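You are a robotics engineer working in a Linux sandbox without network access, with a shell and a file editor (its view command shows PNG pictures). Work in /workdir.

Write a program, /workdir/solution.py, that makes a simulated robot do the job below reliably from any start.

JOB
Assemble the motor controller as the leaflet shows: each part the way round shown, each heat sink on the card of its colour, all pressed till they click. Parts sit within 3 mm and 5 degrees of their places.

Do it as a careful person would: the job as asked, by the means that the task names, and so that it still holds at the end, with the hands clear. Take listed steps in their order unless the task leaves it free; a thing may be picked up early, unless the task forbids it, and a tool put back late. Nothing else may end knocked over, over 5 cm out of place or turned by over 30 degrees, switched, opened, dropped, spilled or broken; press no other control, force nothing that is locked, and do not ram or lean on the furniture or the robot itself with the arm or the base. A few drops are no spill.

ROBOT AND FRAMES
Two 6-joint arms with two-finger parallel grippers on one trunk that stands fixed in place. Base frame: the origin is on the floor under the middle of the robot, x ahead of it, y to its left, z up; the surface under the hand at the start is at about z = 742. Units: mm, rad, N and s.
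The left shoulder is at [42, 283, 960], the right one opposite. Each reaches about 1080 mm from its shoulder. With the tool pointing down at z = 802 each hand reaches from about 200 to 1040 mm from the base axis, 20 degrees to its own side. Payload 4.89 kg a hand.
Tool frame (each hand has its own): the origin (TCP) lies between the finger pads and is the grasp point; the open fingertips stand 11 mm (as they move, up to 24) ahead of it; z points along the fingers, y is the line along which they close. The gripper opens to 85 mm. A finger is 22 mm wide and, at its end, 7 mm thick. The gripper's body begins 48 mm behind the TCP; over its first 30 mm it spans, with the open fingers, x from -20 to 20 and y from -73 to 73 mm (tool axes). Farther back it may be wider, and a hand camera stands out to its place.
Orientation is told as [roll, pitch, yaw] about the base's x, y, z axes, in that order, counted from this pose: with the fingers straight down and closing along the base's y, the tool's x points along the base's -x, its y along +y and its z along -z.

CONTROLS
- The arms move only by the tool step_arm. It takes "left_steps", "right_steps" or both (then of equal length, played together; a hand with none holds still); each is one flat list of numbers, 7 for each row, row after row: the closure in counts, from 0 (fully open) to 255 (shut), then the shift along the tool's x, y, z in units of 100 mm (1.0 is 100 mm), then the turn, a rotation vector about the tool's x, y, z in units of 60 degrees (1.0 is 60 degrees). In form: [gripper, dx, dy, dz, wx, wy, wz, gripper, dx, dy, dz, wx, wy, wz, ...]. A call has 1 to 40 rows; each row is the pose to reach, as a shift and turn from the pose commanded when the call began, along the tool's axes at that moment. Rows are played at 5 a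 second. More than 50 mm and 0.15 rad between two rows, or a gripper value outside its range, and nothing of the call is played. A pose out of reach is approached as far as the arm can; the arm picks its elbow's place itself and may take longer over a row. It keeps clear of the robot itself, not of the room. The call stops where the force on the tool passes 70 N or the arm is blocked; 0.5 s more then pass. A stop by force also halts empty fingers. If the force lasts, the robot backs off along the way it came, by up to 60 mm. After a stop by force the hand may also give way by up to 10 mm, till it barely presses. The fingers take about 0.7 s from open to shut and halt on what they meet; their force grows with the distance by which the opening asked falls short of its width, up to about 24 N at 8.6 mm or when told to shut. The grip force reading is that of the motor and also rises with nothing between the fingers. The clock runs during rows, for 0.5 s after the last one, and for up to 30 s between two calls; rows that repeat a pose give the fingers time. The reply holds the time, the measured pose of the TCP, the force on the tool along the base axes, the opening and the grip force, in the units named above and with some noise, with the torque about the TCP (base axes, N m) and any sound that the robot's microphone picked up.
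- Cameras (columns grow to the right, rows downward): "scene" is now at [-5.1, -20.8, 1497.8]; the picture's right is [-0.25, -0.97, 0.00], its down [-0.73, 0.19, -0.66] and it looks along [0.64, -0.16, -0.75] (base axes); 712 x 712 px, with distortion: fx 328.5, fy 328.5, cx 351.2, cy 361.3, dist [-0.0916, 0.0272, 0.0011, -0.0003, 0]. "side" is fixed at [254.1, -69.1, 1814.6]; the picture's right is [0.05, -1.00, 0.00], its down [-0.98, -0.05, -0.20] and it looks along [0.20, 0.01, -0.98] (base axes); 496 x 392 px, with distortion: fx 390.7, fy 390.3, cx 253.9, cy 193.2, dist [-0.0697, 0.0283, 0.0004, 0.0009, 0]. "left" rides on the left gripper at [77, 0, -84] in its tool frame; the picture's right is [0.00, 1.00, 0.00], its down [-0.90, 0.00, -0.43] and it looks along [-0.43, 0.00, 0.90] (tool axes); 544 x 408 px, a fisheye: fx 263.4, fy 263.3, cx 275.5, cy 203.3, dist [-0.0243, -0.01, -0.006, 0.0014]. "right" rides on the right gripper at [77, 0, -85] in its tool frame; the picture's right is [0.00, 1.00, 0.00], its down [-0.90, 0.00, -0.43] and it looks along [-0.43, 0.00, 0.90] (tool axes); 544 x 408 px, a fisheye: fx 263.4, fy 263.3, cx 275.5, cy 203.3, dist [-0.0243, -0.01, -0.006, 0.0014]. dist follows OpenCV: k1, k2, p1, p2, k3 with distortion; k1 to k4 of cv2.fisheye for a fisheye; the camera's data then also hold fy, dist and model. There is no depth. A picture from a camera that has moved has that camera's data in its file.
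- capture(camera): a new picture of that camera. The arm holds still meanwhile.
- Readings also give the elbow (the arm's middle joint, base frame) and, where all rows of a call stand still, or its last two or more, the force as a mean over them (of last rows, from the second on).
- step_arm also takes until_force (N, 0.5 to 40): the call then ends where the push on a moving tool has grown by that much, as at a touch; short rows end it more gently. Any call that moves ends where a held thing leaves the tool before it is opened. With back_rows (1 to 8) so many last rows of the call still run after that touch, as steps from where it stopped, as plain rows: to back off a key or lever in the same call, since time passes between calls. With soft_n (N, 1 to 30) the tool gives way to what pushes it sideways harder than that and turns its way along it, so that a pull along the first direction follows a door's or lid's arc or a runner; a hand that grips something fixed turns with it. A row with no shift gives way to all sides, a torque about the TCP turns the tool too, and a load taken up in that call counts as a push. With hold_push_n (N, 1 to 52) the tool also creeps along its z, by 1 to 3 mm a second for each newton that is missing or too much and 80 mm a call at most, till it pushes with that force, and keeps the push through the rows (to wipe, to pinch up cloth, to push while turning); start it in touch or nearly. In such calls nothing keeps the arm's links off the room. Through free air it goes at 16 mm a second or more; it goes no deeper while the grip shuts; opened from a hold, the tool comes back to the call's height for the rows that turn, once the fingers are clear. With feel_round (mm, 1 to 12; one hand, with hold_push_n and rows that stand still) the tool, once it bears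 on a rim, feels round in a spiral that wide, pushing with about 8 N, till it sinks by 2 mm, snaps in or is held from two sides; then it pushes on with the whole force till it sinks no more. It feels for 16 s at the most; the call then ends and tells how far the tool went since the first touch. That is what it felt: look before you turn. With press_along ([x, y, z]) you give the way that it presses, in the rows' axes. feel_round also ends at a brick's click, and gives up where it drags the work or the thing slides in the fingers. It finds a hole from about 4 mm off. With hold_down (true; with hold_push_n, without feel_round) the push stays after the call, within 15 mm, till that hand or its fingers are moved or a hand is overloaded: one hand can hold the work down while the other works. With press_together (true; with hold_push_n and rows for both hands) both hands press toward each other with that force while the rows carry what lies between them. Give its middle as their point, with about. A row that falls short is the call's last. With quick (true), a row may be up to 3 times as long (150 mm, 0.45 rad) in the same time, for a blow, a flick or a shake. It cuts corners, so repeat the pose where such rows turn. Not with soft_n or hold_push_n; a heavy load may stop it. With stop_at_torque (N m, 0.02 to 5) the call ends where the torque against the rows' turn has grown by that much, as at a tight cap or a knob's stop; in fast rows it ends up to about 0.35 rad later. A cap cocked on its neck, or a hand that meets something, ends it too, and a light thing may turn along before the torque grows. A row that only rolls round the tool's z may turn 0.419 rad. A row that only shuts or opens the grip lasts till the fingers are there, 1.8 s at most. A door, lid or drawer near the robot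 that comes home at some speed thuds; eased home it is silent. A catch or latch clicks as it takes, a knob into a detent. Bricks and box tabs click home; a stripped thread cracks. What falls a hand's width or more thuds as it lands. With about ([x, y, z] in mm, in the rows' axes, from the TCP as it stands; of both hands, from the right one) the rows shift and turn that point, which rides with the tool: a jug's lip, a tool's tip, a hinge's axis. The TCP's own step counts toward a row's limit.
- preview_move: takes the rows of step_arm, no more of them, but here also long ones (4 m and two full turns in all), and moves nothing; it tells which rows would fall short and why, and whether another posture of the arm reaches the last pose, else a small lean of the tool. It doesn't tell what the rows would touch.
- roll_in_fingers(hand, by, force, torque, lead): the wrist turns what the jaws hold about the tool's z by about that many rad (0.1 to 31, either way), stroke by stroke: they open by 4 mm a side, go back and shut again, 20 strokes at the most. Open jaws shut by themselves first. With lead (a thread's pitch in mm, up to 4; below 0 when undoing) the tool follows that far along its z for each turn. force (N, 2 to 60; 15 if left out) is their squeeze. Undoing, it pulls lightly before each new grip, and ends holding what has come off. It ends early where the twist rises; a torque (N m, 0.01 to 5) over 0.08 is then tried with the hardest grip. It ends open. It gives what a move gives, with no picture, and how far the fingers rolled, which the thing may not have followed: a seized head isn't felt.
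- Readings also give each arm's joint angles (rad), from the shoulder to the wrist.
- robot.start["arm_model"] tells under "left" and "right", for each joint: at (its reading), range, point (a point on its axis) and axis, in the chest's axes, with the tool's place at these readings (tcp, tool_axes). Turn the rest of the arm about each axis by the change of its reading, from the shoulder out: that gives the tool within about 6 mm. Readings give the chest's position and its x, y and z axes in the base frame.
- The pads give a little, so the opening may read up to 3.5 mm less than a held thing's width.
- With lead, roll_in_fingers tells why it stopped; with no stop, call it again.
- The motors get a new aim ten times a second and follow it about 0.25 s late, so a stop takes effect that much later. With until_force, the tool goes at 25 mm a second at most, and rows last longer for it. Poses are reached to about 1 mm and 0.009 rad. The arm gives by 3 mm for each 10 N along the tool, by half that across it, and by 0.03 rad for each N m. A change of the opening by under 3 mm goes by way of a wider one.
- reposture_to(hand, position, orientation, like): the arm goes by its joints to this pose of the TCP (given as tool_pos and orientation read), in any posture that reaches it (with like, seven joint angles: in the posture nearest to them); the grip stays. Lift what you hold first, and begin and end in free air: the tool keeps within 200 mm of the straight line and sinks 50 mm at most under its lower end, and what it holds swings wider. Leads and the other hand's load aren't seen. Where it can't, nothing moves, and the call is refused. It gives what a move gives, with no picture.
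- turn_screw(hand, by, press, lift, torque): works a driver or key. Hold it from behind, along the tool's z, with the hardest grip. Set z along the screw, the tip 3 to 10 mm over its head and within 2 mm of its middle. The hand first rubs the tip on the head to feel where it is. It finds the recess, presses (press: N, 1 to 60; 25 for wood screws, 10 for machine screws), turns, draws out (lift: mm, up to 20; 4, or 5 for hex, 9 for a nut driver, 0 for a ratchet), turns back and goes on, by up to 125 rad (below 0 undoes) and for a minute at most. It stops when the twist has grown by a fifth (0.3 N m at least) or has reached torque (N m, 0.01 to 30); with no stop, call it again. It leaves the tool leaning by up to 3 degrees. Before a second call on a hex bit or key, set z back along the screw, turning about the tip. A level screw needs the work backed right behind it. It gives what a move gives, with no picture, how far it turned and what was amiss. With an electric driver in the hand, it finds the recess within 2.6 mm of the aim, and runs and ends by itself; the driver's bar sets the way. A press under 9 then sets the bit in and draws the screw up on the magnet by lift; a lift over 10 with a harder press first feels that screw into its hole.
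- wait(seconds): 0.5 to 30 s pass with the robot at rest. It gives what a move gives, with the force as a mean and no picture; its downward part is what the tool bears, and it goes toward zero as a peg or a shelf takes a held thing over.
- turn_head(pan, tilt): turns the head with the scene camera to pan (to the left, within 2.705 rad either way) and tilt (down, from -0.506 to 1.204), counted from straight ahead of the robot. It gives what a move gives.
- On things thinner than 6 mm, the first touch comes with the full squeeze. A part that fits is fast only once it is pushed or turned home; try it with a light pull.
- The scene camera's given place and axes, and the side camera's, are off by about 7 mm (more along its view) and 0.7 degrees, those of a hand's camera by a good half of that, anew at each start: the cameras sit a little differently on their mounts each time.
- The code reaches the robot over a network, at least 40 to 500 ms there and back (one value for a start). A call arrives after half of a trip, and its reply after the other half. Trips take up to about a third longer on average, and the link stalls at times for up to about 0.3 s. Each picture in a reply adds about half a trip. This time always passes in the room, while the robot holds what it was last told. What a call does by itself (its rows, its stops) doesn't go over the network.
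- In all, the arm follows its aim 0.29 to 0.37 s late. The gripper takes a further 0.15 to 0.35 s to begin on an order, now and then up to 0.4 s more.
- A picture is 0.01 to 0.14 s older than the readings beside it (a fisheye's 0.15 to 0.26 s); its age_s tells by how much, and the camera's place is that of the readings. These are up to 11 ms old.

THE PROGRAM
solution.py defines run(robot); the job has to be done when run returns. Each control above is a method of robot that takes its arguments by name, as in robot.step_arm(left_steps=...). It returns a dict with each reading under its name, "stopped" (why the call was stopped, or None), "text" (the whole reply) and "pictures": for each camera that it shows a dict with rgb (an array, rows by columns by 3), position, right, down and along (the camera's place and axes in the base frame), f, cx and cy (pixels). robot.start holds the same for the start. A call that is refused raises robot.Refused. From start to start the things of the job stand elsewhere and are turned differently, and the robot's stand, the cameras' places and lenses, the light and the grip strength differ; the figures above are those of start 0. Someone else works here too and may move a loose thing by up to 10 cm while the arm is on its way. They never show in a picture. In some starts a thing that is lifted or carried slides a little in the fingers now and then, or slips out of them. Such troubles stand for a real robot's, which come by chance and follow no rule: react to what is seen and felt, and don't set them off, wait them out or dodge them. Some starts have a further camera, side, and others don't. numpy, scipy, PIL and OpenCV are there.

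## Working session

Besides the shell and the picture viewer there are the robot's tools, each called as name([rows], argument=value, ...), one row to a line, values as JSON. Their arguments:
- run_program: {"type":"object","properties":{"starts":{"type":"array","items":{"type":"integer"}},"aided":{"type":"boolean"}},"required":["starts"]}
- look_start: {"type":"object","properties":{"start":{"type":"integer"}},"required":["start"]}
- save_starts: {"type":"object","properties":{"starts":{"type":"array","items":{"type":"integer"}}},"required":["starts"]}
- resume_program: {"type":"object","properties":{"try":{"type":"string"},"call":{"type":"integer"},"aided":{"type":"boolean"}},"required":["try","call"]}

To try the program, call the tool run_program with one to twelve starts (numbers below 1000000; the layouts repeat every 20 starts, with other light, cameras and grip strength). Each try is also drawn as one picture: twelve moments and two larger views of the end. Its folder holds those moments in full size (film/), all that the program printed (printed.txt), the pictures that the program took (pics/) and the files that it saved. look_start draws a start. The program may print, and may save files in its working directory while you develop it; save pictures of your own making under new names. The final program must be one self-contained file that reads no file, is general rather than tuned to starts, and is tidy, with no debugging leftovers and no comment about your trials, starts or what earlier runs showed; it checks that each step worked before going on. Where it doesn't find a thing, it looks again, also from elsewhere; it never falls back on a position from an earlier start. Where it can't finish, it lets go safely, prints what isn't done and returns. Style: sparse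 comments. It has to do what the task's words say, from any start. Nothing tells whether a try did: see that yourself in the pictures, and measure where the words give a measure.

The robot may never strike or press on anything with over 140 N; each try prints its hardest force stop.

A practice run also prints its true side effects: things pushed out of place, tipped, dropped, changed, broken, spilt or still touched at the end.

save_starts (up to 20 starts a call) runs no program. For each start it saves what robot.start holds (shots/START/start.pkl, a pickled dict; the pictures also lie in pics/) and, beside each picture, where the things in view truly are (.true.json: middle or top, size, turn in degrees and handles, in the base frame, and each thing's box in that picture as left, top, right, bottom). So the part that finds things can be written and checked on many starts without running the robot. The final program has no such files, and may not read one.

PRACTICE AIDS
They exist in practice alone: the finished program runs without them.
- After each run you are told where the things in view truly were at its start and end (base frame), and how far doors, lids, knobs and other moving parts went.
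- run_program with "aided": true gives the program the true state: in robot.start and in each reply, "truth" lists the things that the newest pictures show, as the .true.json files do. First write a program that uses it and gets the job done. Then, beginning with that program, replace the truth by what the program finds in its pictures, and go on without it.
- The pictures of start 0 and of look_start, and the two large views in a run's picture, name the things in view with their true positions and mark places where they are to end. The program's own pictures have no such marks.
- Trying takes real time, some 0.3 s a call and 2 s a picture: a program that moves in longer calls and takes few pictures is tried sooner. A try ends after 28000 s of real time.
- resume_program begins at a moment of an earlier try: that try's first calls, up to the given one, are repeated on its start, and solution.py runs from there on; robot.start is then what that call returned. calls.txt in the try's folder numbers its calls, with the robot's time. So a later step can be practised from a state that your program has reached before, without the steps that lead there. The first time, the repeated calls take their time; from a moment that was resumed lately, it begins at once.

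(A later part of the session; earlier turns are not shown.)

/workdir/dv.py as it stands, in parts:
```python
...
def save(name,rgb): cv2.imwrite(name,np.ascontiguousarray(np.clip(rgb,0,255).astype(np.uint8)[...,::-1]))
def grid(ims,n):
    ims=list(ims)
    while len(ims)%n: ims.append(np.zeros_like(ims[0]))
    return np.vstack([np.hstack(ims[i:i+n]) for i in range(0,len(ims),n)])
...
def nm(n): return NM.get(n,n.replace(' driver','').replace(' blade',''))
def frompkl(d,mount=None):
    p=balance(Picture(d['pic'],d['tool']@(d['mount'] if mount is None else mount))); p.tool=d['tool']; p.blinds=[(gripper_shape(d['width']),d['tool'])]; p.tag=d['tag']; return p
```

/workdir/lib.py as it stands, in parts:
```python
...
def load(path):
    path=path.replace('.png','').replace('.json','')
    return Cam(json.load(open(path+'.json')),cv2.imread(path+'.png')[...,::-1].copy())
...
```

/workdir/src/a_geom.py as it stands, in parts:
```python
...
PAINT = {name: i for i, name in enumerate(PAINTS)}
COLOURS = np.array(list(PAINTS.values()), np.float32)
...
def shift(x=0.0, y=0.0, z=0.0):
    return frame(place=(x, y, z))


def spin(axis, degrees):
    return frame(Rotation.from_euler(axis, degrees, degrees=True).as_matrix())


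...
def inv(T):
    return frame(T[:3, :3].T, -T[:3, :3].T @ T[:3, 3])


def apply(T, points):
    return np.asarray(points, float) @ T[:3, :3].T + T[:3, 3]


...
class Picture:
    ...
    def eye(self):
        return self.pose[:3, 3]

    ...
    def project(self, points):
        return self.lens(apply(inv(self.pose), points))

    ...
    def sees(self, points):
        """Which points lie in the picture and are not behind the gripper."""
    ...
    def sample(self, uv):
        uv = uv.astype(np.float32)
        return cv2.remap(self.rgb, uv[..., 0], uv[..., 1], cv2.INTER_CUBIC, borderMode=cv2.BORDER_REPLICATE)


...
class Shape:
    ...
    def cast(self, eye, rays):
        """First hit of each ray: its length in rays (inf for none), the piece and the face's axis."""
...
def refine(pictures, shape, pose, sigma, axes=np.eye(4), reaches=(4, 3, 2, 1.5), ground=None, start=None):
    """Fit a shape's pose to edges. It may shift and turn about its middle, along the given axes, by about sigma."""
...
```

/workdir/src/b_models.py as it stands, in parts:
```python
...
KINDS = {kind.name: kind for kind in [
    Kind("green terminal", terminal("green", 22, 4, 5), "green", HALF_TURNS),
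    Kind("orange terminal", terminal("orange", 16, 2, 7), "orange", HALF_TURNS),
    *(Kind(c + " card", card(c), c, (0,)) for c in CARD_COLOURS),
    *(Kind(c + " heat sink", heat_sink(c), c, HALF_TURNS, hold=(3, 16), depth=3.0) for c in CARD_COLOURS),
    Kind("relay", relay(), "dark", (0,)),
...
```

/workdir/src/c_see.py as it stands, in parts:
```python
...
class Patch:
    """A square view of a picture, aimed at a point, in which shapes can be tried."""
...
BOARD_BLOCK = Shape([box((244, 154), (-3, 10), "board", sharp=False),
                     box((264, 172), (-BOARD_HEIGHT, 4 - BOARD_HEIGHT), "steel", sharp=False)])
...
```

View /workdir/v/a.png

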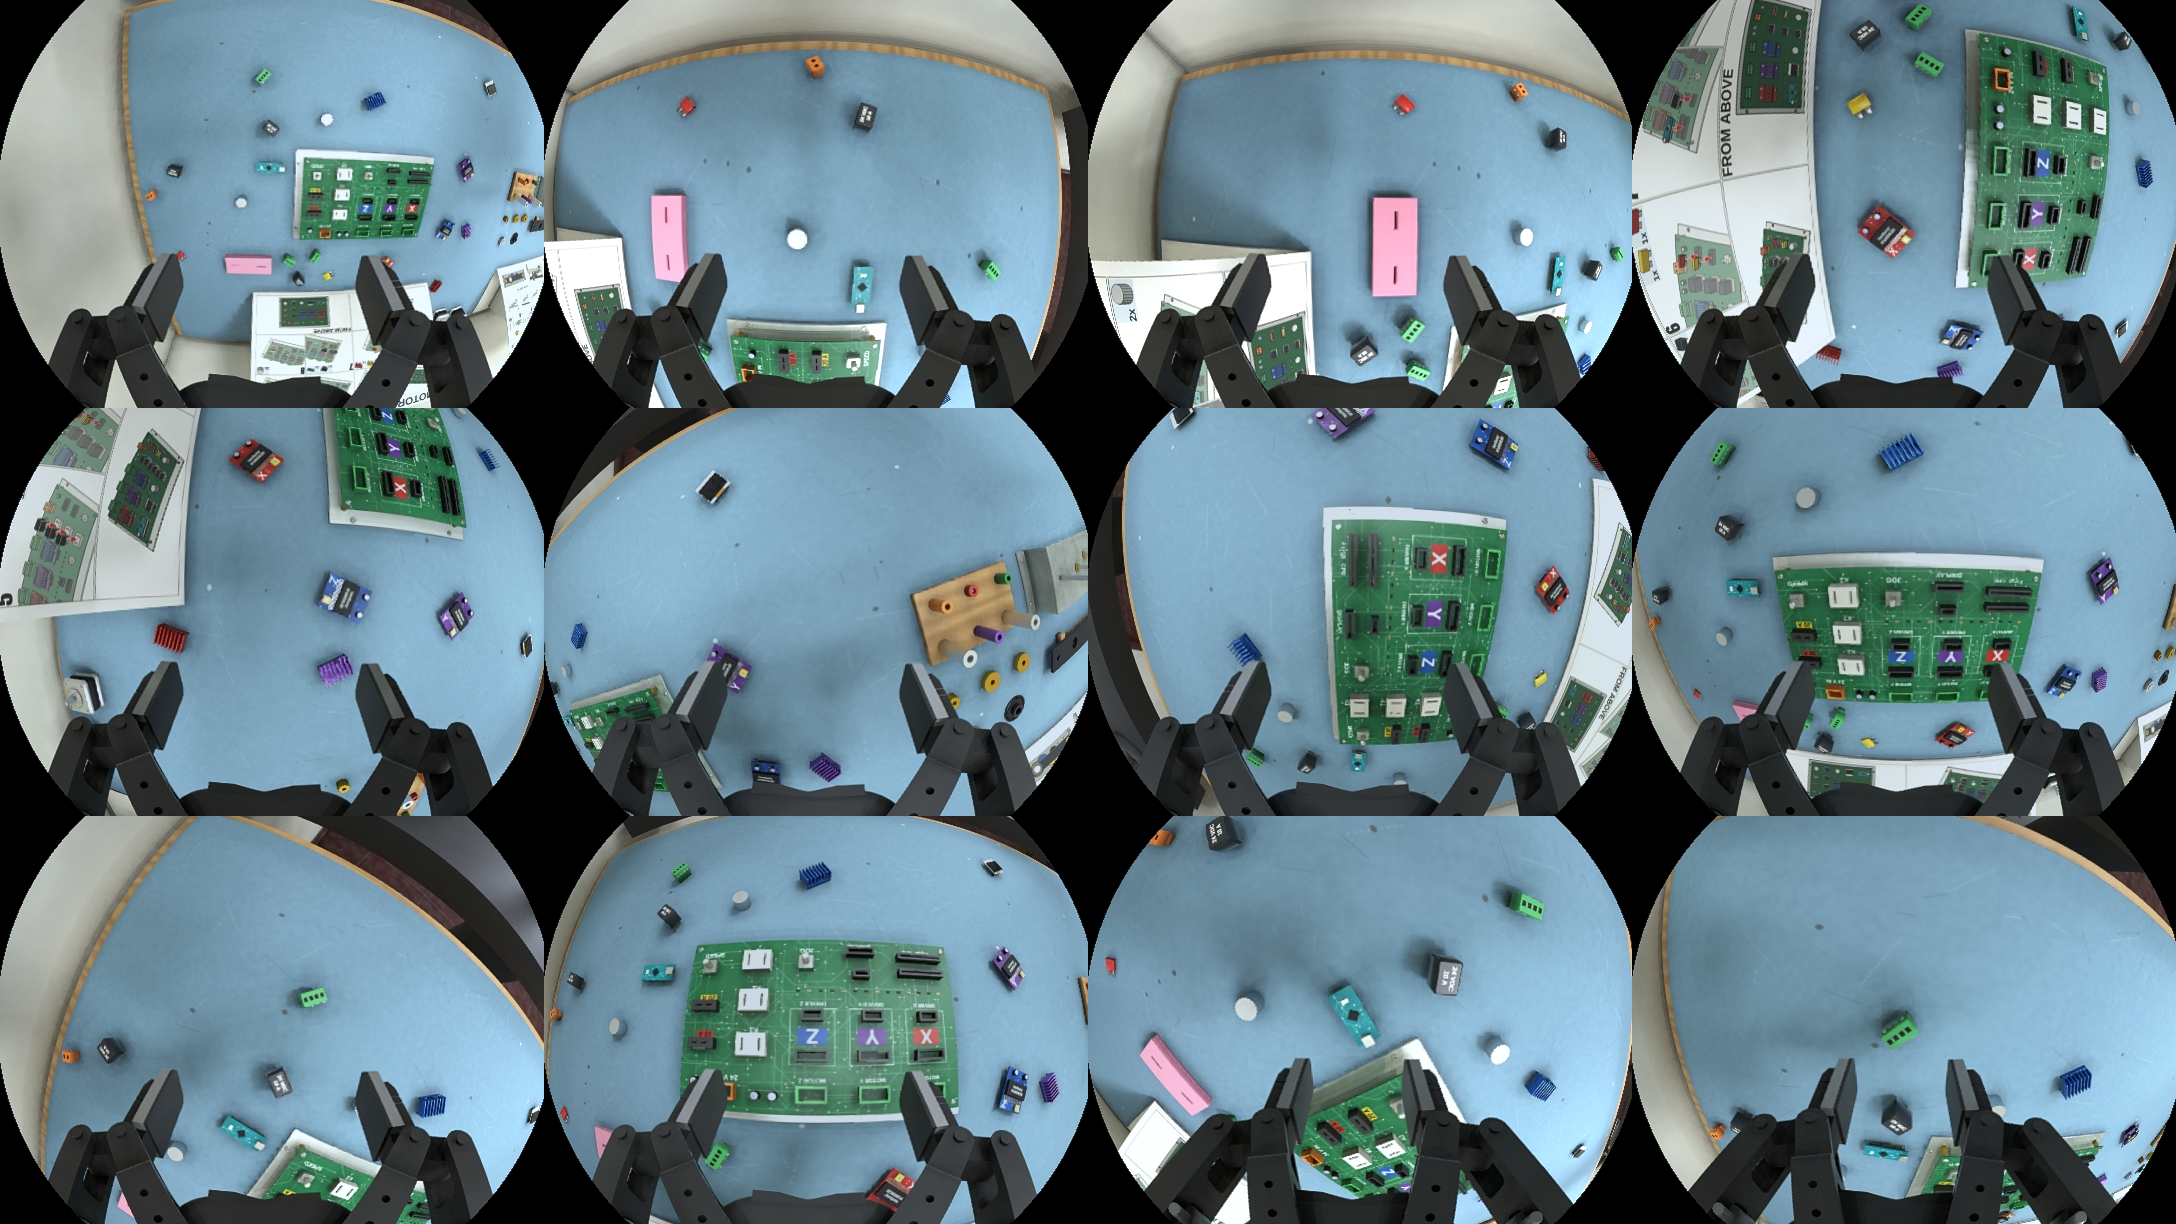

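```bash
cd /workdir && cat > t2.py <<'E'
from dv import *
cal=pickle.load(open('cal.pkl','rb'))
acc={}; col={}
for s in (1,6,10):
    LOG,truth=pickle.load(open(f'runs/010_start{s}/log.pkl','rb'))
    for d in LOG:
        if d['hand']!='right': continue
        p=frompkl(d,cal[s][1]); p.blinds.append((BOARD_BLOCK,cal[s][0]))
        for t in truth:
            k=KINDS[nm(t['name'])]; c=np.array(t['centre']); sight=c-p.eye
            T=shift(c[0],c[1],742)@spin('z',t['yaw'])@(k.rests[0] if 'fuse' not in k.name else np.eye(4))
            if 'fuse' in k.name: T=max((shift(c[0],c[1],742)@spin('z',t['yaw']+a)@k.rests[0] for a in (0,180)),key=lambda T:T[:3,0]@[np.cos(np.radians(t['yaw'])),np.sin(np.radians(t['yaw'])),0])
            if np.linalg.norm(sight)>330 or np.hypot(*sight[:2])>-sight[2] or not p.sees(apply(T,k.shape.corners)).all(): continue
            T,q=refine([p],k.shape,T,(.5,.5,0,0,0,.01),reaches=(2,1.5),ground=COLOURS[0])
            X,Y=np.meshgrid(np.arange(-25,25,.2),np.arange(25,-25,-.2))
            rays=np.tile([0,0,-1.],(1,1))
            S=k.shape; h=np.zeros_like(X)
            for m,hf in zip(S.mid,S.half): h=np.where((abs(X-m[0])<=hf[0])&(abs(Y-m[1])<=hf[1]),np.maximum(h,m[2]+hf[2]),h)
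            P=np.stack([X,Y,h],-1) if 'fuse' not in k.name else np.stack([X,0*X+1.9,Y+10],-1)
            acc.setdefault(k.name,[]).append(p.sample(p.project(apply(T,P))))
            pa=Patch(p,apply(T,S.centre),S.radius,2); back=inv(T)
            _,piece,axis=S.cast(apply(back,p.eye),(pa.points-p.eye).reshape(-1,3)@back[:3,:3].T)
            key=np.where(piece>=0,S.paint[piece]*2+(abs(T[2,:3])[axis]>.7),-1).reshape(pa.points.shape[:2]); rgb=p.sample(p.project(pa.points))
            for v in np.unique(key[key>=0]):
                m=cv2.erode((key==v).astype(np.uint8),np.ones((3,3)))>0
                if m.sum()>5: col.setdefault((k.name,list(PAINT)[v//2],'top' if v%2 else 'side'),[]).append(np.median(rgb[m],0))
ims=[]
for n,a in acc.items():
    im=np.clip(np.mean(a,0),0,255).astype(np.uint8).copy()
    for i in range(0,250,25):
        for j in range(0,250,25): im[i,j]=(255,0,255)
    cv2.putText(im,f'{n} {len(a)}',(2,12),0,.45,(255,0,0),1); ims.append(cv2.resize(im,None,fx=1.5,fy=1.5))
save('v/a.png',grid(ims,4))
for k in sorted(col): a=np.array(col[k]); o=np.argsort(a.sum(1)); print(k,len(a),*[a[o[int(f*(len(a)-1))]].round().astype(int).tolist() for f in (.1,.5,.9)])
E
python3 t2.py
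```

```text
('blue card', 'blue', 'top') 12 [43, 76, 130] [64, 98, 161] [78, 113, 182]
('blue card', 'dark', 'side') 5 [8, 17, 33] [8, 20, 46] [30, 42, 66]
('blue card', 'dark', 'top') 12 [41, 44, 47] [49, 53, 58] [64, 70, 75]
('blue card', 'white', 'top') 3 [148, 162, 180] [166, 182, 204] [166, 182, 204]
('blue card', 'yellow', 'top') 12 [188, 191, 120] [193, 194, 131] [211, 224, 189]
('blue heat sink', 'blue', 'side') 11 [12, 36, 88] [28, 53, 90] [27, 56, 104]
('blue heat sink', 'blue', 'top') 7 [25, 55, 98] [38, 75, 141] [48, 87, 145]
('green terminal', 'dark', 'top') 27 [17, 37, 21] [48, 61, 54] [47, 89, 57]
('green terminal', 'green', 'side') 28 [44, 80, 61] [49, 98, 67] [65, 121, 91]
('green terminal', 'green', 'top') 32 [74, 155, 99] [92, 181, 121] [111, 210, 141]
('orange terminal', 'dark', 'top') 8 [75, 43, 23] [95, 53, 29] [101, 87, 66]
('orange terminal', 'orange', 'side') 9 [94, 70, 59] [129, 83, 50] [123, 91, 73]
('orange terminal', 'orange', 'top') 9 [214, 128, 64] [223, 142, 76] [239, 169, 116]
('processor', 'dark', 'top') 4 [22, 35, 37] [28, 37, 37] [29, 44, 47]
('processor', 'steel', 'top') 4 [157, 163, 156] [166, 177, 169] [184, 194, 190]
('processor', 'teal', 'top') 4 [40, 125, 133] [45, 131, 138] [46, 141, 150]
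('purple card', 'dark', 'side') 4 [12, 7, 25] [18, 16, 28] [58, 54, 79]
('purple card', 'dark', 'top') 9 [39, 42, 45] [63, 66, 72] [72, 76, 82]
('purple card', 'purple', 'top') 9 [83, 61, 119] [126, 95, 170] [141, 122, 184]
('purple card', 'white', 'top') 2 [158, 174, 194] [158, 174, 194] [158, 174, 194]
('purple card', 'yellow', 'top') 9 [187, 186, 121] [202, 211, 182] [209, 221, 210]
('purple heat sink', 'purple', 'side') 5 [31, 15, 66] [41, 37, 74] [52, 32, 78]
('purple heat sink', 'purple', 'top') 4 [70, 53, 98] [71, 52, 102] [117, 84, 171]
('red card', 'dark', 'side') 2 [30, 8, 8] [30, 8, 8] [30, 8, 8]
('red card', 'dark', 'top') 8 [38, 39, 41] [50, 42, 43] [49, 51, 54]
('red card', 'red', 'top') 8 [130, 51, 47] [141, 62, 57] [169, 86, 85]
('red card', 'white', 'top') 2 [159, 167, 187] [159, 167, 187] [159, 167, 187]
('red card', 'yellow', 'top') 8 [185, 177, 101] [203, 192, 145] [216, 225, 187]
('red fuse', 'red', 'side') 1 [93, 70, 78] [93, 70, 78] [93, 70, 78]
('red fuse', 'red', 'top') 7 [156, 60, 57] [183, 64, 59] [187, 74, 72]
('red fuse', 'steel', 'top') 7 [99, 103, 99] [118, 120, 121] [145, 147, 148]
('red heat sink', 'red', 'side') 7 [58, 13, 10] [82, 23, 21] [91, 28, 27]
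('red heat sink', 'red', 'top') 2 [96, 37, 35] [96, 37, 35] [96, 37, 35]
('relay', 'dark', 'side') 24 [32, 39, 44] [39, 48, 54] [51, 65, 74]
('relay', 'dark', 'top') 27 [51, 56, 59] [63, 68, 71] [103, 110, 115]
('relay', 'print', 'top') 26 [143, 152, 155] [161, 170, 177] [199, 210, 217]
('yellow fuse', 'steel', 'top') 9 [114, 116, 106] [161, 169, 165] [201, 209, 207]
('yellow fuse', 'yellow', 'side') 2 [71, 76, 43] [71, 76, 43] [71, 76, 43]
('yellow fuse', 'yellow', 'top') 9 [177, 159, 50] [203, 212, 100] [236, 220, 84]
```

View /workdir/v/a.png

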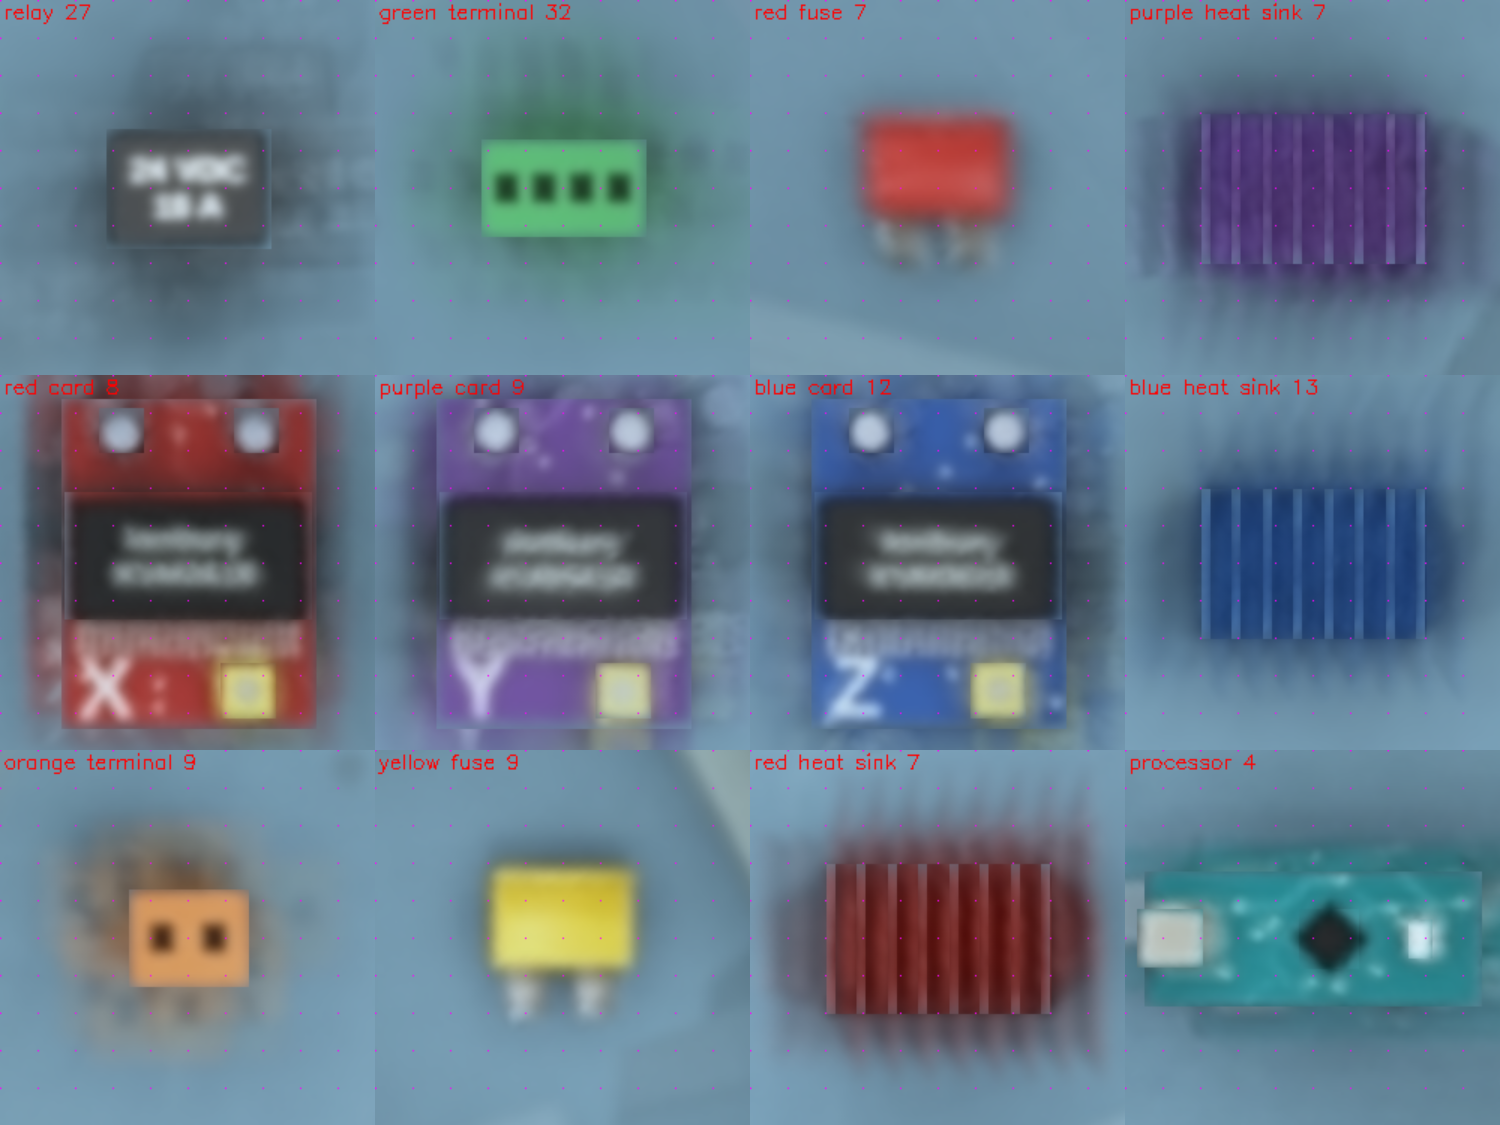

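```bash
cd /workdir && ls && wc -l src/*.py *.py && cat src/a_geom.py
```

```text
ba.py
cal.pkl
cal0.pkl
devlog.py
dv.py
exp.py
fitboard.py
fitparts.py
lib.py
mot.py
mot2.py
pics
runs
shots
solution.py
src
start0
surv.pkl
t1.py
t2.py
t3.py
v
   279 src/a_geom.py
   148 src/b_models.py
   205 src/c_see.py
   110 src/d_arm.py
    65 ba.py
    12 devlog.py
    29 dv.py
    26 exp.py
    41 fitboard.py
    51 fitparts.py
    61 lib.py
    39 mot.py
    48 mot2.py
   750 solution.py
     7 t1.py
    34 t2.py
    31 t3.py
  1936 total
import cv2
import numpy as np
from scipy.spatial import ConvexHull
from scipy.spatial.transform import Rotation

UP = np.array([0.0, 0.0, 1.0])
TOOL_DOWN = np.diag([-1.0, 1.0, -1.0])
PAINTS = {
    "table": (128, 168, 192), "dark": (45, 45, 47), "white": (228, 228, 220), "steel": (185, 185, 178),
    "mirror": (135, 160, 172), "print": (150, 150, 150), "gold": (200, 165, 80), "red": (185, 38, 38),
    "purple": (105, 50, 150), "blue": (35, 72, 170), "green": (60, 185, 85), "orange": (235, 120, 35),
    "yellow": (235, 200, 45), "teal": (25, 145, 148), "board": (50, 135, 80), "pink": (240, 160, 190),
}
PAINT = {name: i for i, name in enumerate(PAINTS)}
COLOURS = np.array(list(PAINTS.values()), np.float32)


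def frame(turn=np.eye(3), place=(0, 0, 0)):
    T = np.eye(4)
    T[:3, :3] = turn
    T[:3, 3] = place
    return T


def shift(x=0.0, y=0.0, z=0.0):
    return frame(place=(x, y, z))


def spin(axis, degrees):
    return frame(Rotation.from_euler(axis, degrees, degrees=True).as_matrix())


def twist(x):
    return frame(Rotation.from_rotvec(x[3:6]).as_matrix(), x[:3])


def inv(T):
    return frame(T[:3, :3].T, -T[:3, :3].T @ T[:3, 3])


def apply(T, points):
    return np.asarray(points, float) @ T[:3, :3].T + T[:3, 3]


def unit(v):
    return v / (np.linalg.norm(v, axis=-1, keepdims=True) + 1e-12)


def rotvec(T):
    return Rotation.from_matrix(T[:3, :3]).as_rotvec()


def angle(T):
    return np.degrees(np.linalg.norm(rotvec(T)))


def heading(T):
    return np.degrees(np.arctan2(T[1, 0], T[0, 0]))


def wrap(degrees):
    return (degrees + 180) % 360 - 180


def tool(place, yaw=0.0, pitch=0.0):
    return shift(*place) @ spin("z", yaw) @ spin("y", pitch) @ frame(TOOL_DOWN)


class Picture:
    """A camera picture with its lens model and its pose in the base frame."""

    def __init__(self, data, pose=None):
        self.rgb = np.asarray(data["rgb"], np.float32)
        self.focal = np.array([data["f"], data.get("fy", data["f"])])
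        self.centre = np.array([data["cx"], data["cy"]])
        self.dist = np.append(np.asarray(data.get("dist", []), float), np.zeros(5))[:5]
        self.fisheye = data.get("model") == "fisheye"
        axes = np.array([data["right"], data["down"], data["along"]], float).T
        self.pose = frame(Rotation.from_matrix(axes).as_matrix(), data["position"]) if pose is None else pose
        self.blinds = []

    @property
    def eye(self):
        return self.pose[:3, 3]

    def lens(self, q):
        k = self.dist
        if self.fisheye:
            r = np.hypot(q[..., 0], q[..., 1]) + 1e-9
            a = np.arctan2(r, q[..., 2])
            s = a * a
            xy = q[..., :2] * (a * (1 + s * (k[0] + s * (k[1] + s * (k[2] + s * k[3])))) / r)[..., None]
        else:
            xy = np.clip(q[..., :2] / np.maximum(q[..., 2:], 1e-3), -2, 2)
            s = (xy ** 2).sum(-1)
            xy = xy * (1 + s * (k[0] + s * (k[1] + s * k[4])))[..., None]
        return xy * self.focal + self.centre

    def project(self, points):
        return self.lens(apply(inv(self.pose), points))

    def inside(self, uv, margin=3):
        h, w = self.rgb.shape[:2]
        ok = (uv[..., 0] > margin) & (uv[..., 0] < w - margin) & (uv[..., 1] > margin) & (uv[..., 1] < h - margin)
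        if self.fisheye:
            ok &= np.linalg.norm(uv - self.centre, axis=-1) < 0.97 * self.focal[0]
        return ok

    def sees(self, points):
        """Which points lie in the picture and are not behind the gripper."""
        flat = np.reshape(points, (-1, 3))
        ok = self.inside(self.project(flat))
        for shape, pose in self.blinds:
            back = inv(pose)
            eye = apply(back, self.eye)
            ok[ok] = shape.cast(eye, apply(back, flat[ok]) - eye)[0] > 1
        return ok.reshape(np.shape(points)[:-1])

    def sample(self, uv):
        uv = uv.astype(np.float32)
        return cv2.remap(self.rgb, uv[..., 0], uv[..., 1], cv2.INTER_CUBIC, borderMode=cv2.BORDER_REPLICATE)


def box(size, z, paint, at=(0, 0), bevel=0.0, drum=False, sharp=True):
    """A block (or an upright drum) of a shape; z is its foot and top."""
    return ((*at, (z[0] + z[1]) / 2), (size[0] / 2, size[1] / 2, (z[1] - z[0]) / 2), PAINT[paint], bevel, drum, sharp)


class Shape:
    """A solid made of blocks and drums, with points along its edges."""

    def __init__(self, pieces, spacing=1.5):
        self.pieces = pieces
        self.mid, self.half, self.paint, self.bevel, self.drum, self.sharp = map(np.array, zip(*pieces))
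        self.low, self.high = (self.mid - self.half).min(0), (self.mid + self.half).max(0)
        self.centre, self.size = (self.low + self.high) / 2, self.high - self.low
        self.radius = np.linalg.norm(self.size) / 2
        signs = np.array([[x, y, z] for x in (-1, 1) for y in (-1, 1) for z in (-1, 1)])
        self.corners = (self.mid[:, None] + self.half[:, None] * signs).reshape(-1, 3)
        rows = [row for i in np.flatnonzero(self.sharp) for row in self._edges(i, spacing)]
        if rows:
            self.point, self.along, self.face1, self.face2, self.owner, self.crease = map(np.array, zip(*rows))

    def _edges(self, i, spacing):
        mid, half, eye = self.mid[i], self.half[i], np.eye(3)

        def stations(h):
            n = int((2 * h - 1.0) / spacing + 0.6)
            return (np.arange(n) - (n - 1) / 2) * spacing

        if self.drum[i]:
            n = max(8, int(2 * np.pi * half[0] / spacing))
            for a in np.arange(n) * 2 * np.pi / n:
                out, before, after = (np.array([np.cos(b), np.sin(b), 0]) for b in (a, a - np.pi / n, a + np.pi / n))
                for s in (-1, 1):
                    yield mid + out * half[0] + s * UP * half[2], np.cross(UP, out), out, s * UP, i, True
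                for t in stations(half[2]):
                    yield mid + out * half[0] + t * UP, UP, before, after, i, False
            return
        for a, b, c in ((0, 1, 2), (1, 2, 0), (2, 0, 1)):
            for sb in (-1, 1):
                for sc in (-1, 1) if half[2] > 0.1 or a == 1 else (1,) if a == 0 else ():
                    if half[2] <= 0.1 and a == 1 and sb < 0:
                        continue
                    for t in stations(half[a]):
                        place = mid + eye[a] * t + eye[b] * half[b] * sb + eye[c] * half[c] * sc
                        yield place, eye[a], eye[b] * sb, eye[c] * sc, i, True

    def cast(self, eye, rays):
        """First hit of each ray: its length in rays (inf for none), the piece and the face's axis."""
        rays = np.where(np.abs(rays) < 1e-6, 1e-6, rays).astype(np.float32)
        step = 1 / rays.T
        best = np.full(len(rays), np.inf, np.float32)
        piece = np.full(len(rays), -1)
        axis = np.zeros(len(rays), int)
        for i, (mid, half) in enumerate(zip((self.mid - eye).astype(np.float32), self.half.astype(np.float32))):
            middle, spread = mid[:, None] * step, half[:, None] * np.abs(step)
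            if self.drum[i]:
                flat = (rays[:, :2] ** 2).sum(1)
                middle[:2] = rays[:, :2] @ mid[:2] / flat
                room = half[0] ** 2 - (rays[:, 0] * mid[1] - rays[:, 1] * mid[0]) ** 2 / flat
                spread[:2] = np.sign(room) * np.sqrt(np.abs(room) / flat)
            enter = middle - spread
            near = enter.max(0)
            hit = np.flatnonzero((near < (middle + spread).min(0)) & (near < best) & (near > 0))
            best[hit], piece[hit], axis[hit] = near[hit], i, enter[:, hit].argmax(0)
        return best, piece, axis

    def shade(self, piece, axis, pose, ground):
        light = 0.62 + 0.38 * np.abs(pose[2, :3])
        return np.where((piece >= 0)[:, None], COLOURS[self.paint[piece]] * light[axis][:, None], ground)

    def outline(self, picture, pose, ground=None):
        """The edge points that the picture should show, their directions and the colour step across them."""
        eye = apply(inv(pose), picture.eye)
        sight = unit(self.point - eye)
        front1, front2 = (sight * self.face1).sum(1) < 0, (sight * self.face2).sum(1) < 0
        keep = np.flatnonzero((front1 != front2) | (front1 & self.crease))
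        point, along, sight, rim = self.point[keep], self.along[keep], sight[keep], (front1 != front2)[keep]
        out = self.face1[keep] + self.face2[keep]
        across = unit(np.cross(sight, along))
        flip = np.where((across * out).sum(1) < 0, -1, 1)[:, None]
        across, along = across * flip, along * flip
        point = point + self.bevel[self.owner[keep]][:, None] * (np.where(rim[:, None], across, unit(out)) - out)
        gap = 0.3 + 0.4 * self.bevel[self.owner[keep]][:, None]
        reach = np.linalg.norm(point - eye, axis=1)
        (t1, piece1, axis1), (t2, piece2, axis2) = (self.cast(eye, point + s * gap * across - eye) for s in (-1, 1))
        back = np.full(3, np.nan) if ground is None else ground
        step = self.shade(piece2, axis2, pose, back) - self.shade(piece1, axis1, pose, back)
        ok = (piece1 == self.owner[keep]) & ((1 - np.minimum(t1, t2)) * reach < 2.5)
        ok &= ~(np.abs(step).max(1) < 12) & (np.abs((sight * along).sum(1)) < 0.9)
        ok &= picture.sees(apply(pose, point))
        return point[ok], along[ok], across[ok], step[ok]


def find_edges(picture, shape, pose, reach, ground=None):
    """Search across each edge of the shape; gives model points, picture points, normals and weights."""
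    point, along, across, step = shape.outline(picture, pose, ground)
    if len(point) < 4:
        return point, np.zeros((len(point), 2)), np.zeros((len(point), 2)), np.zeros(len(point))
    uv = picture.project(apply(pose, point))
    tangent = unit(picture.project(apply(pose, point + 0.1 * along)) - uv)
    normal = tangent[:, ::-1] * [1, -1]
    normal *= np.sign(((picture.project(apply(pose, point + 0.1 * across)) - uv) * normal).sum(1))[:, None]
    offsets = np.arange(-2 * reach - 4, 2 * reach + 5) / 2
    line = uv[:, None] + offsets[:, None] * normal[:, None]
    profile = sum(picture.sample(line + t * tangent[:, None]) for t in (-1, 0, 1)) / 3
    slope = (profile[:, 3:-1] - profile[:, 1:-3]) / 2 + (profile[:, 4:] - profile[:, :-4]) / 4
    contrast = np.linalg.norm(slope, axis=2)
    known = np.nan_to_num(np.linalg.norm(step, axis=1)) > 70
    agree = (slope * unit(np.nan_to_num(step))[:, None]).sum(2) / (contrast + 1e-6)
    contrast = contrast * np.where(known[:, None], np.clip(0.5 + agree, 0.05, 1), 1)
    left, middle, right = contrast[:, :-2], contrast[:, 1:-1], contrast[:, 2:]
    offsets = offsets[3:-3]
    merit = np.where((middle >= left) & (middle > right), np.sqrt(middle), 0) * np.exp(-(offsets / (1.3 * reach)) ** 2)
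    pick = np.arange(len(point)), merit.argmax(1)
    left, middle, right = left[pick], middle[pick], right[pick]
    found = offsets[pick[1]] + 0.25 * np.clip((right - left) / (2 * middle - left - right + 1e-6), -1, 1)
    weight = np.where(merit[pick] > 0, np.clip((middle - 4) / 25, 0, 1), 0)
    return point, uv + found[:, None] * normal, normal, weight


def solve(misfit, x, sigma, scale, rounds=4):
    """Robust Gauss-Newton; misfit gives residuals and weights, sigma is the prior spread about zero."""
    x, sigma = np.array(x, float), np.asarray(sigma, float)
    steps = np.minimum(sigma, 1) * 1e-3
    for _ in range(rounds):
        r, weight = misfit(x)
        J = np.stack([(misfit(x + d)[0] - r) / h for d, h in zip(np.diag(steps), steps)], 1)
        weight = weight / (1 + (r / scale) ** 2) ** 2
        x -= np.linalg.solve(J.T @ (J * weight[:, None]) + np.diag(sigma ** -2.0), J.T @ (weight * r) + x / sigma ** 2)
    return x


def edge_gaps(picture, pose, edges):
    point, uv, normal, _ = edges
    return ((picture.project(apply(pose, point)) - uv) * normal).sum(1)


def refine(pictures, shape, pose, sigma, axes=np.eye(4), reaches=(4, 3, 2, 1.5), ground=None, start=None):
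    """Fit a shape's pose to edges. It may shift and turn about its middle, along the given axes, by about sigma."""
    pivot = frame(axes[:3, :3], apply(pose, shape.centre))
    local = inv(pivot) @ pose
    x = np.zeros(6) if start is None else np.array(start, float)
    sigma = np.maximum(sigma, 1e-4)

    def placed(x):
        return pivot @ twist(x) @ local

    def misfit(x):
        return np.concatenate([edge_gaps(p, placed(x), e) for p, e in zip(pictures, edges)]), weight

    for reach in reaches:
        edges = [find_edges(p, shape, placed(x), reach, ground) for p in pictures]
        weight = np.concatenate([e[3] for e in edges])
        if weight.sum() < 4:
            return placed(x), 0.0
        x = solve(misfit, x, sigma, 0.6 * reach, 3)
    return placed(x), float(np.mean(np.minimum(2 * weight, 1) * (np.abs(misfit(x)[0]) < 0.8)))
```

```bash
cd /workdir && cat src/b_models.py
```

```text
TABLE_Z = 742.0
BOARD_HEIGHT = 21.6
CARD_COLOURS = ("red", "purple", "blue")


def board_shape():
    pieces = [box((240, 150), (-1.6, 0), "board"), box((18.3, 13.3), (0, 9), "orange", (76, 58))]
    for u, paint in zip((-90, -42, 6), CARD_COLOURS):
        pieces += [box((24.3, 13.3), (0, 9), "green", (u, 58)), box((24.2, 13.8), (0, 0.1), paint, (u, 11.8)),
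                   box((24.9, 8.9), (0, 8.5), "dark", (u, 28)), box((16.9, 8.9), (0, 8.5), "dark", (u, -4))]
    pieces += [box((24.3, 18.3), (0, 9), "white", (54, v)) for v in (20, -16, -52)]
    for v, paint in ((20, "red"), (-12, "yellow")):
        pieces += [box((24, 9), (0, 9), "dark", (98, v)), box((16.3, 6.8), (0, 0.1), paint, (98, v - 8.4))]
    pieces += [box((42, 3.9), (0, 8.5), "dark", (-88, -49 + s * 7.62)) for s in (-1, 1)]
    pieces += [box((13.9, 4.9), (0, 8.5), "dark", (-34, -38.5)), box((23.9, 4.9), (0, 8.5), "dark", (-34, -59.5))]
    for at in ((12, -50), (98, -48)):
        pieces += [box((12.2, 12.2), (0, 6.9), "steel", at), box((6, 6), (6.9, 17), "steel", at, drum=True, sharp=False)]
    pieces += [box((8, 8), (0, 12), "dark", at, drum=True, sharp=False) for at in ((37, 59), (51, 59), (104, 51))]
    return Shape(pieces, 2.5)


def terminal(paint, width, poles, pitch):
    holes = [box((3, 4), (21, 21.1), "dark", ((i - (poles - 1) / 2) * pitch, 0)) for i in range(poles)]
    return [box((width, 13), (8, 21), paint, bevel=0.8), box((width - 2, 9), (0, 8), paint, bevel=0.3), *holes]


def card(paint):
    pieces = [box((34, 44), (8.5, 10.1), paint), box((33, 17), (10.1, 13), "dark", (0, 1), bevel=0.3),
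              box((21, 5), (0, 8.5), "dark", (0, 16)), box((13, 5), (0, 8.5), "dark", (0, -16)),
              box((7.4, 7.4), (10.1, 13.5), "yellow", (8, -17), bevel=0.4)]
    for u in (-9, 9):
        pieces += [box((6, 6), (10.1, 15.9), "dark", (u, 17.8), drum=True),
                   box((4.4, 4.4), (15.9, 16), "white", (u, 17.8), drum=True)]
    return pieces


def heat_sink(paint):
    return [box((30, 20), (3, 5.2), paint), *(box((30, 1.3), (0, 3), paint, (0, s * 9.35)) for s in (-1, 1)),
            *(box((1.2, 20), (5.2, 16), paint, ((i - 3.5) * 4.11, 0)) for i in range(8))]


def relay():
    return [box((22, 16), (8, 28), "dark", bevel=1), *(box((1.1, 10), (0, 8), "gold", (u, 0)) for u in (-7, 7)),
            box((18, 3.6), (28, 28.1), "print", (0, 3), sharp=False),
            box((11, 3.6), (28, 28.1), "print", (0, -3), sharp=False)]


def fuse(paint):
    return [box((18.5, 3.8), (6.4, 17.3), paint, bevel=0.4), box((19, 5), (17.3, 19), paint, bevel=0.3),
            *(box((5, 0.7), (0, 6.4), "steel", (u, 0)) for u in (-4.7, 4.7))]


def processor():
    pieces = [box((45, 18), (8.5, 10.1), "teal"), box((8.7, 7.8), (10.1, 14), "steel", (-19.1, 0), bevel=0.6),
              box((3.2, 5.2), (10.1, 11.8), "white", (14.2, 0)),
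              box((8, 8), (10.1, 11), "dark", (2, 0), drum=True, sharp=False)]
    for v in (-7.62, 7.62):
        pieces += [box((38.4, 2.5), (6, 8.5), "dark", (0, v)), box((37, 0.7), (0, 6), "gold", (0, v), sharp=False)]
    return pieces


def display():
    return [box((28, 28), (8.5, 9.9), "white"), box((26.5, 19.3), (9.9, 12), "dark", (0, -2)),
            box((12, 2.2), (9.9, 10.8), "orange", (0, -12.7)),
            box((10, 2.4), (0, 8.5), "dark", (0, 10.5)), box((20, 2.4), (0, 8.5), "dark", (0, -10.5))]


def knob():
    return [box((18, 18), (0.2, 15.8), "mirror", drum=True), box((18, 18), (15.8, 16), "steel", drum=True),
            box((18, 18), (0, 0.2), "steel", drum=True), box((6, 6), (-0.1, 0), "dark", drum=True)]


class Kind:
    """A sort of part. Its first piece is what the pads hold, unless hold gives other heights."""

    def __init__(self, name, pieces, key, turns, axes=(0, 1), hold=None, depth=8.0):
        self.name, self.key, self.turns, self.axes, self.depth = name, PAINT[key], turns, axes, depth
        self.shape = Shape(pieces, 1.0)
        self.hold_low, self.hold_high = self.shape.mid[0] - self.shape.half[0], self.shape.mid[0] + self.shape.half[0]
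        if hold:
            self.hold_low[2], self.hold_high[2] = hold
        self.round = bool(self.shape.drum[0])
        self.rests = self._rests()

    def _rests(self):
        """The ways in which it can lie on the table, each with its middle over the origin; upright first."""
        shape = self.shape
        volume = shape.half.prod(1)
        weight_centre = volume @ shape.mid / volume.sum()
        hull = ConvexHull(shape.corners)
        rests = []
        for plane in sorted(hull.equations, key=lambda e: e[2]):
            down = plane[:3]
            on = shape.corners[np.abs(shape.corners @ down + plane[3]) < 0.25]
            turn = frame(Rotation.align_vectors([-UP], [down])[0].as_matrix())
            foot = apply(turn, on - weight_centre)[:, :2].astype(np.float32)
            twins = [apply(spin("z", a), down) for a in self.turns]
            if any(r[2, :3] @ d < -0.99 for r in rests for d in twins):
                continue
            if cv2.pointPolygonTest(cv2.convexHull(foot), (0, 0), True) > 0.7:
                middle = apply(turn, shape.centre)
                rests.append(shift(-middle[0], -middle[1], -plane[3]) @ turn)
        return rests


HALF_TURNS, ALL_TURNS = (0, 180), tuple(range(0, 360, 15))
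BOARD = board_shape()
KINDS = {kind.name: kind for kind in [
    Kind("green terminal", terminal("green", 22, 4, 5), "green", HALF_TURNS),
    Kind("orange terminal", terminal("orange", 16, 2, 7), "orange", HALF_TURNS),
    *(Kind(c + " card", card(c), c, (0,)) for c in CARD_COLOURS),
    *(Kind(c + " heat sink", heat_sink(c), c, HALF_TURNS, hold=(3, 16), depth=3.0) for c in CARD_COLOURS),
    Kind("relay", relay(), "dark", (0,)),
    *(Kind(c + " fuse", fuse(c), c, HALF_TURNS, hold=(6.4, 19), depth=6.4) for c in ("red", "yellow")),
    Kind("display", display(), "dark", (0,)),
    Kind("processor", processor(), "teal", (0,), axes=(1,), depth=6.0),
    Kind("knob", knob(), "steel", ALL_TURNS, depth=10.0),
]}

# The leaflet's steps in order: each part and where its foot ends up in the board's frame.
STEPS = [
    *(("green terminal", (u, 58, 1)) for u in (-90, -42, 6)), ("orange terminal", (76, 58, 1)),
    *((c + " card", (u, 12, 0.5)) for c, u in zip(CARD_COLOURS, (-90, -42, 6))),
    *((c + " heat sink", (u, 13, 10.5)) for c, u in zip(CARD_COLOURS, (-90, -42, 6))),
    *(("relay", (54, v, 1)) for v in (20, -16, -52)),
    ("red fuse", (98, 20, 2.6)), ("yellow fuse", (98, -12, 2.6)),
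    ("display", (-34, -49, 0.5)), ("processor", (-88, -49, 2.5)),
    ("knob", (12, -50, 7)), ("knob", (98, -48, 7)),
]


def fingertip(width):
    """How far the fingertips stand ahead of the TCP."""
    return float(np.interp(width, (0, 18.4, 32.4, 45.5, 64.9, 85.1), (24.2, 24.3, 23.3, 21.7, 17.7, 10.9)))


def gripper_shape(width):
    """What the gripper hides from its own camera, in the tool frame."""
    tip, half = fingertip(width), width / 2
    pieces = [box((80, 110), (-130, -44), "dark", sharp=False)]
    for s in (-1, 1):
        pieces += [box((23, 8.2), (tip - 38, tip + 0.3), "dark", (0, s * (half + 3.7)), sharp=False),
                   box((17, 7), (tip - 38, tip - 5), "dark", (0, s * (half + 10.5)), sharp=False),
                   box((40, 34), (-60, tip - 35), "dark", (0, s * (half + 16)), sharp=False),
                   box((34, 40), (-100, tip - 46), "dark", (0, s * (half + 36)), sharp=False)]
    return Shape(pieces)
```

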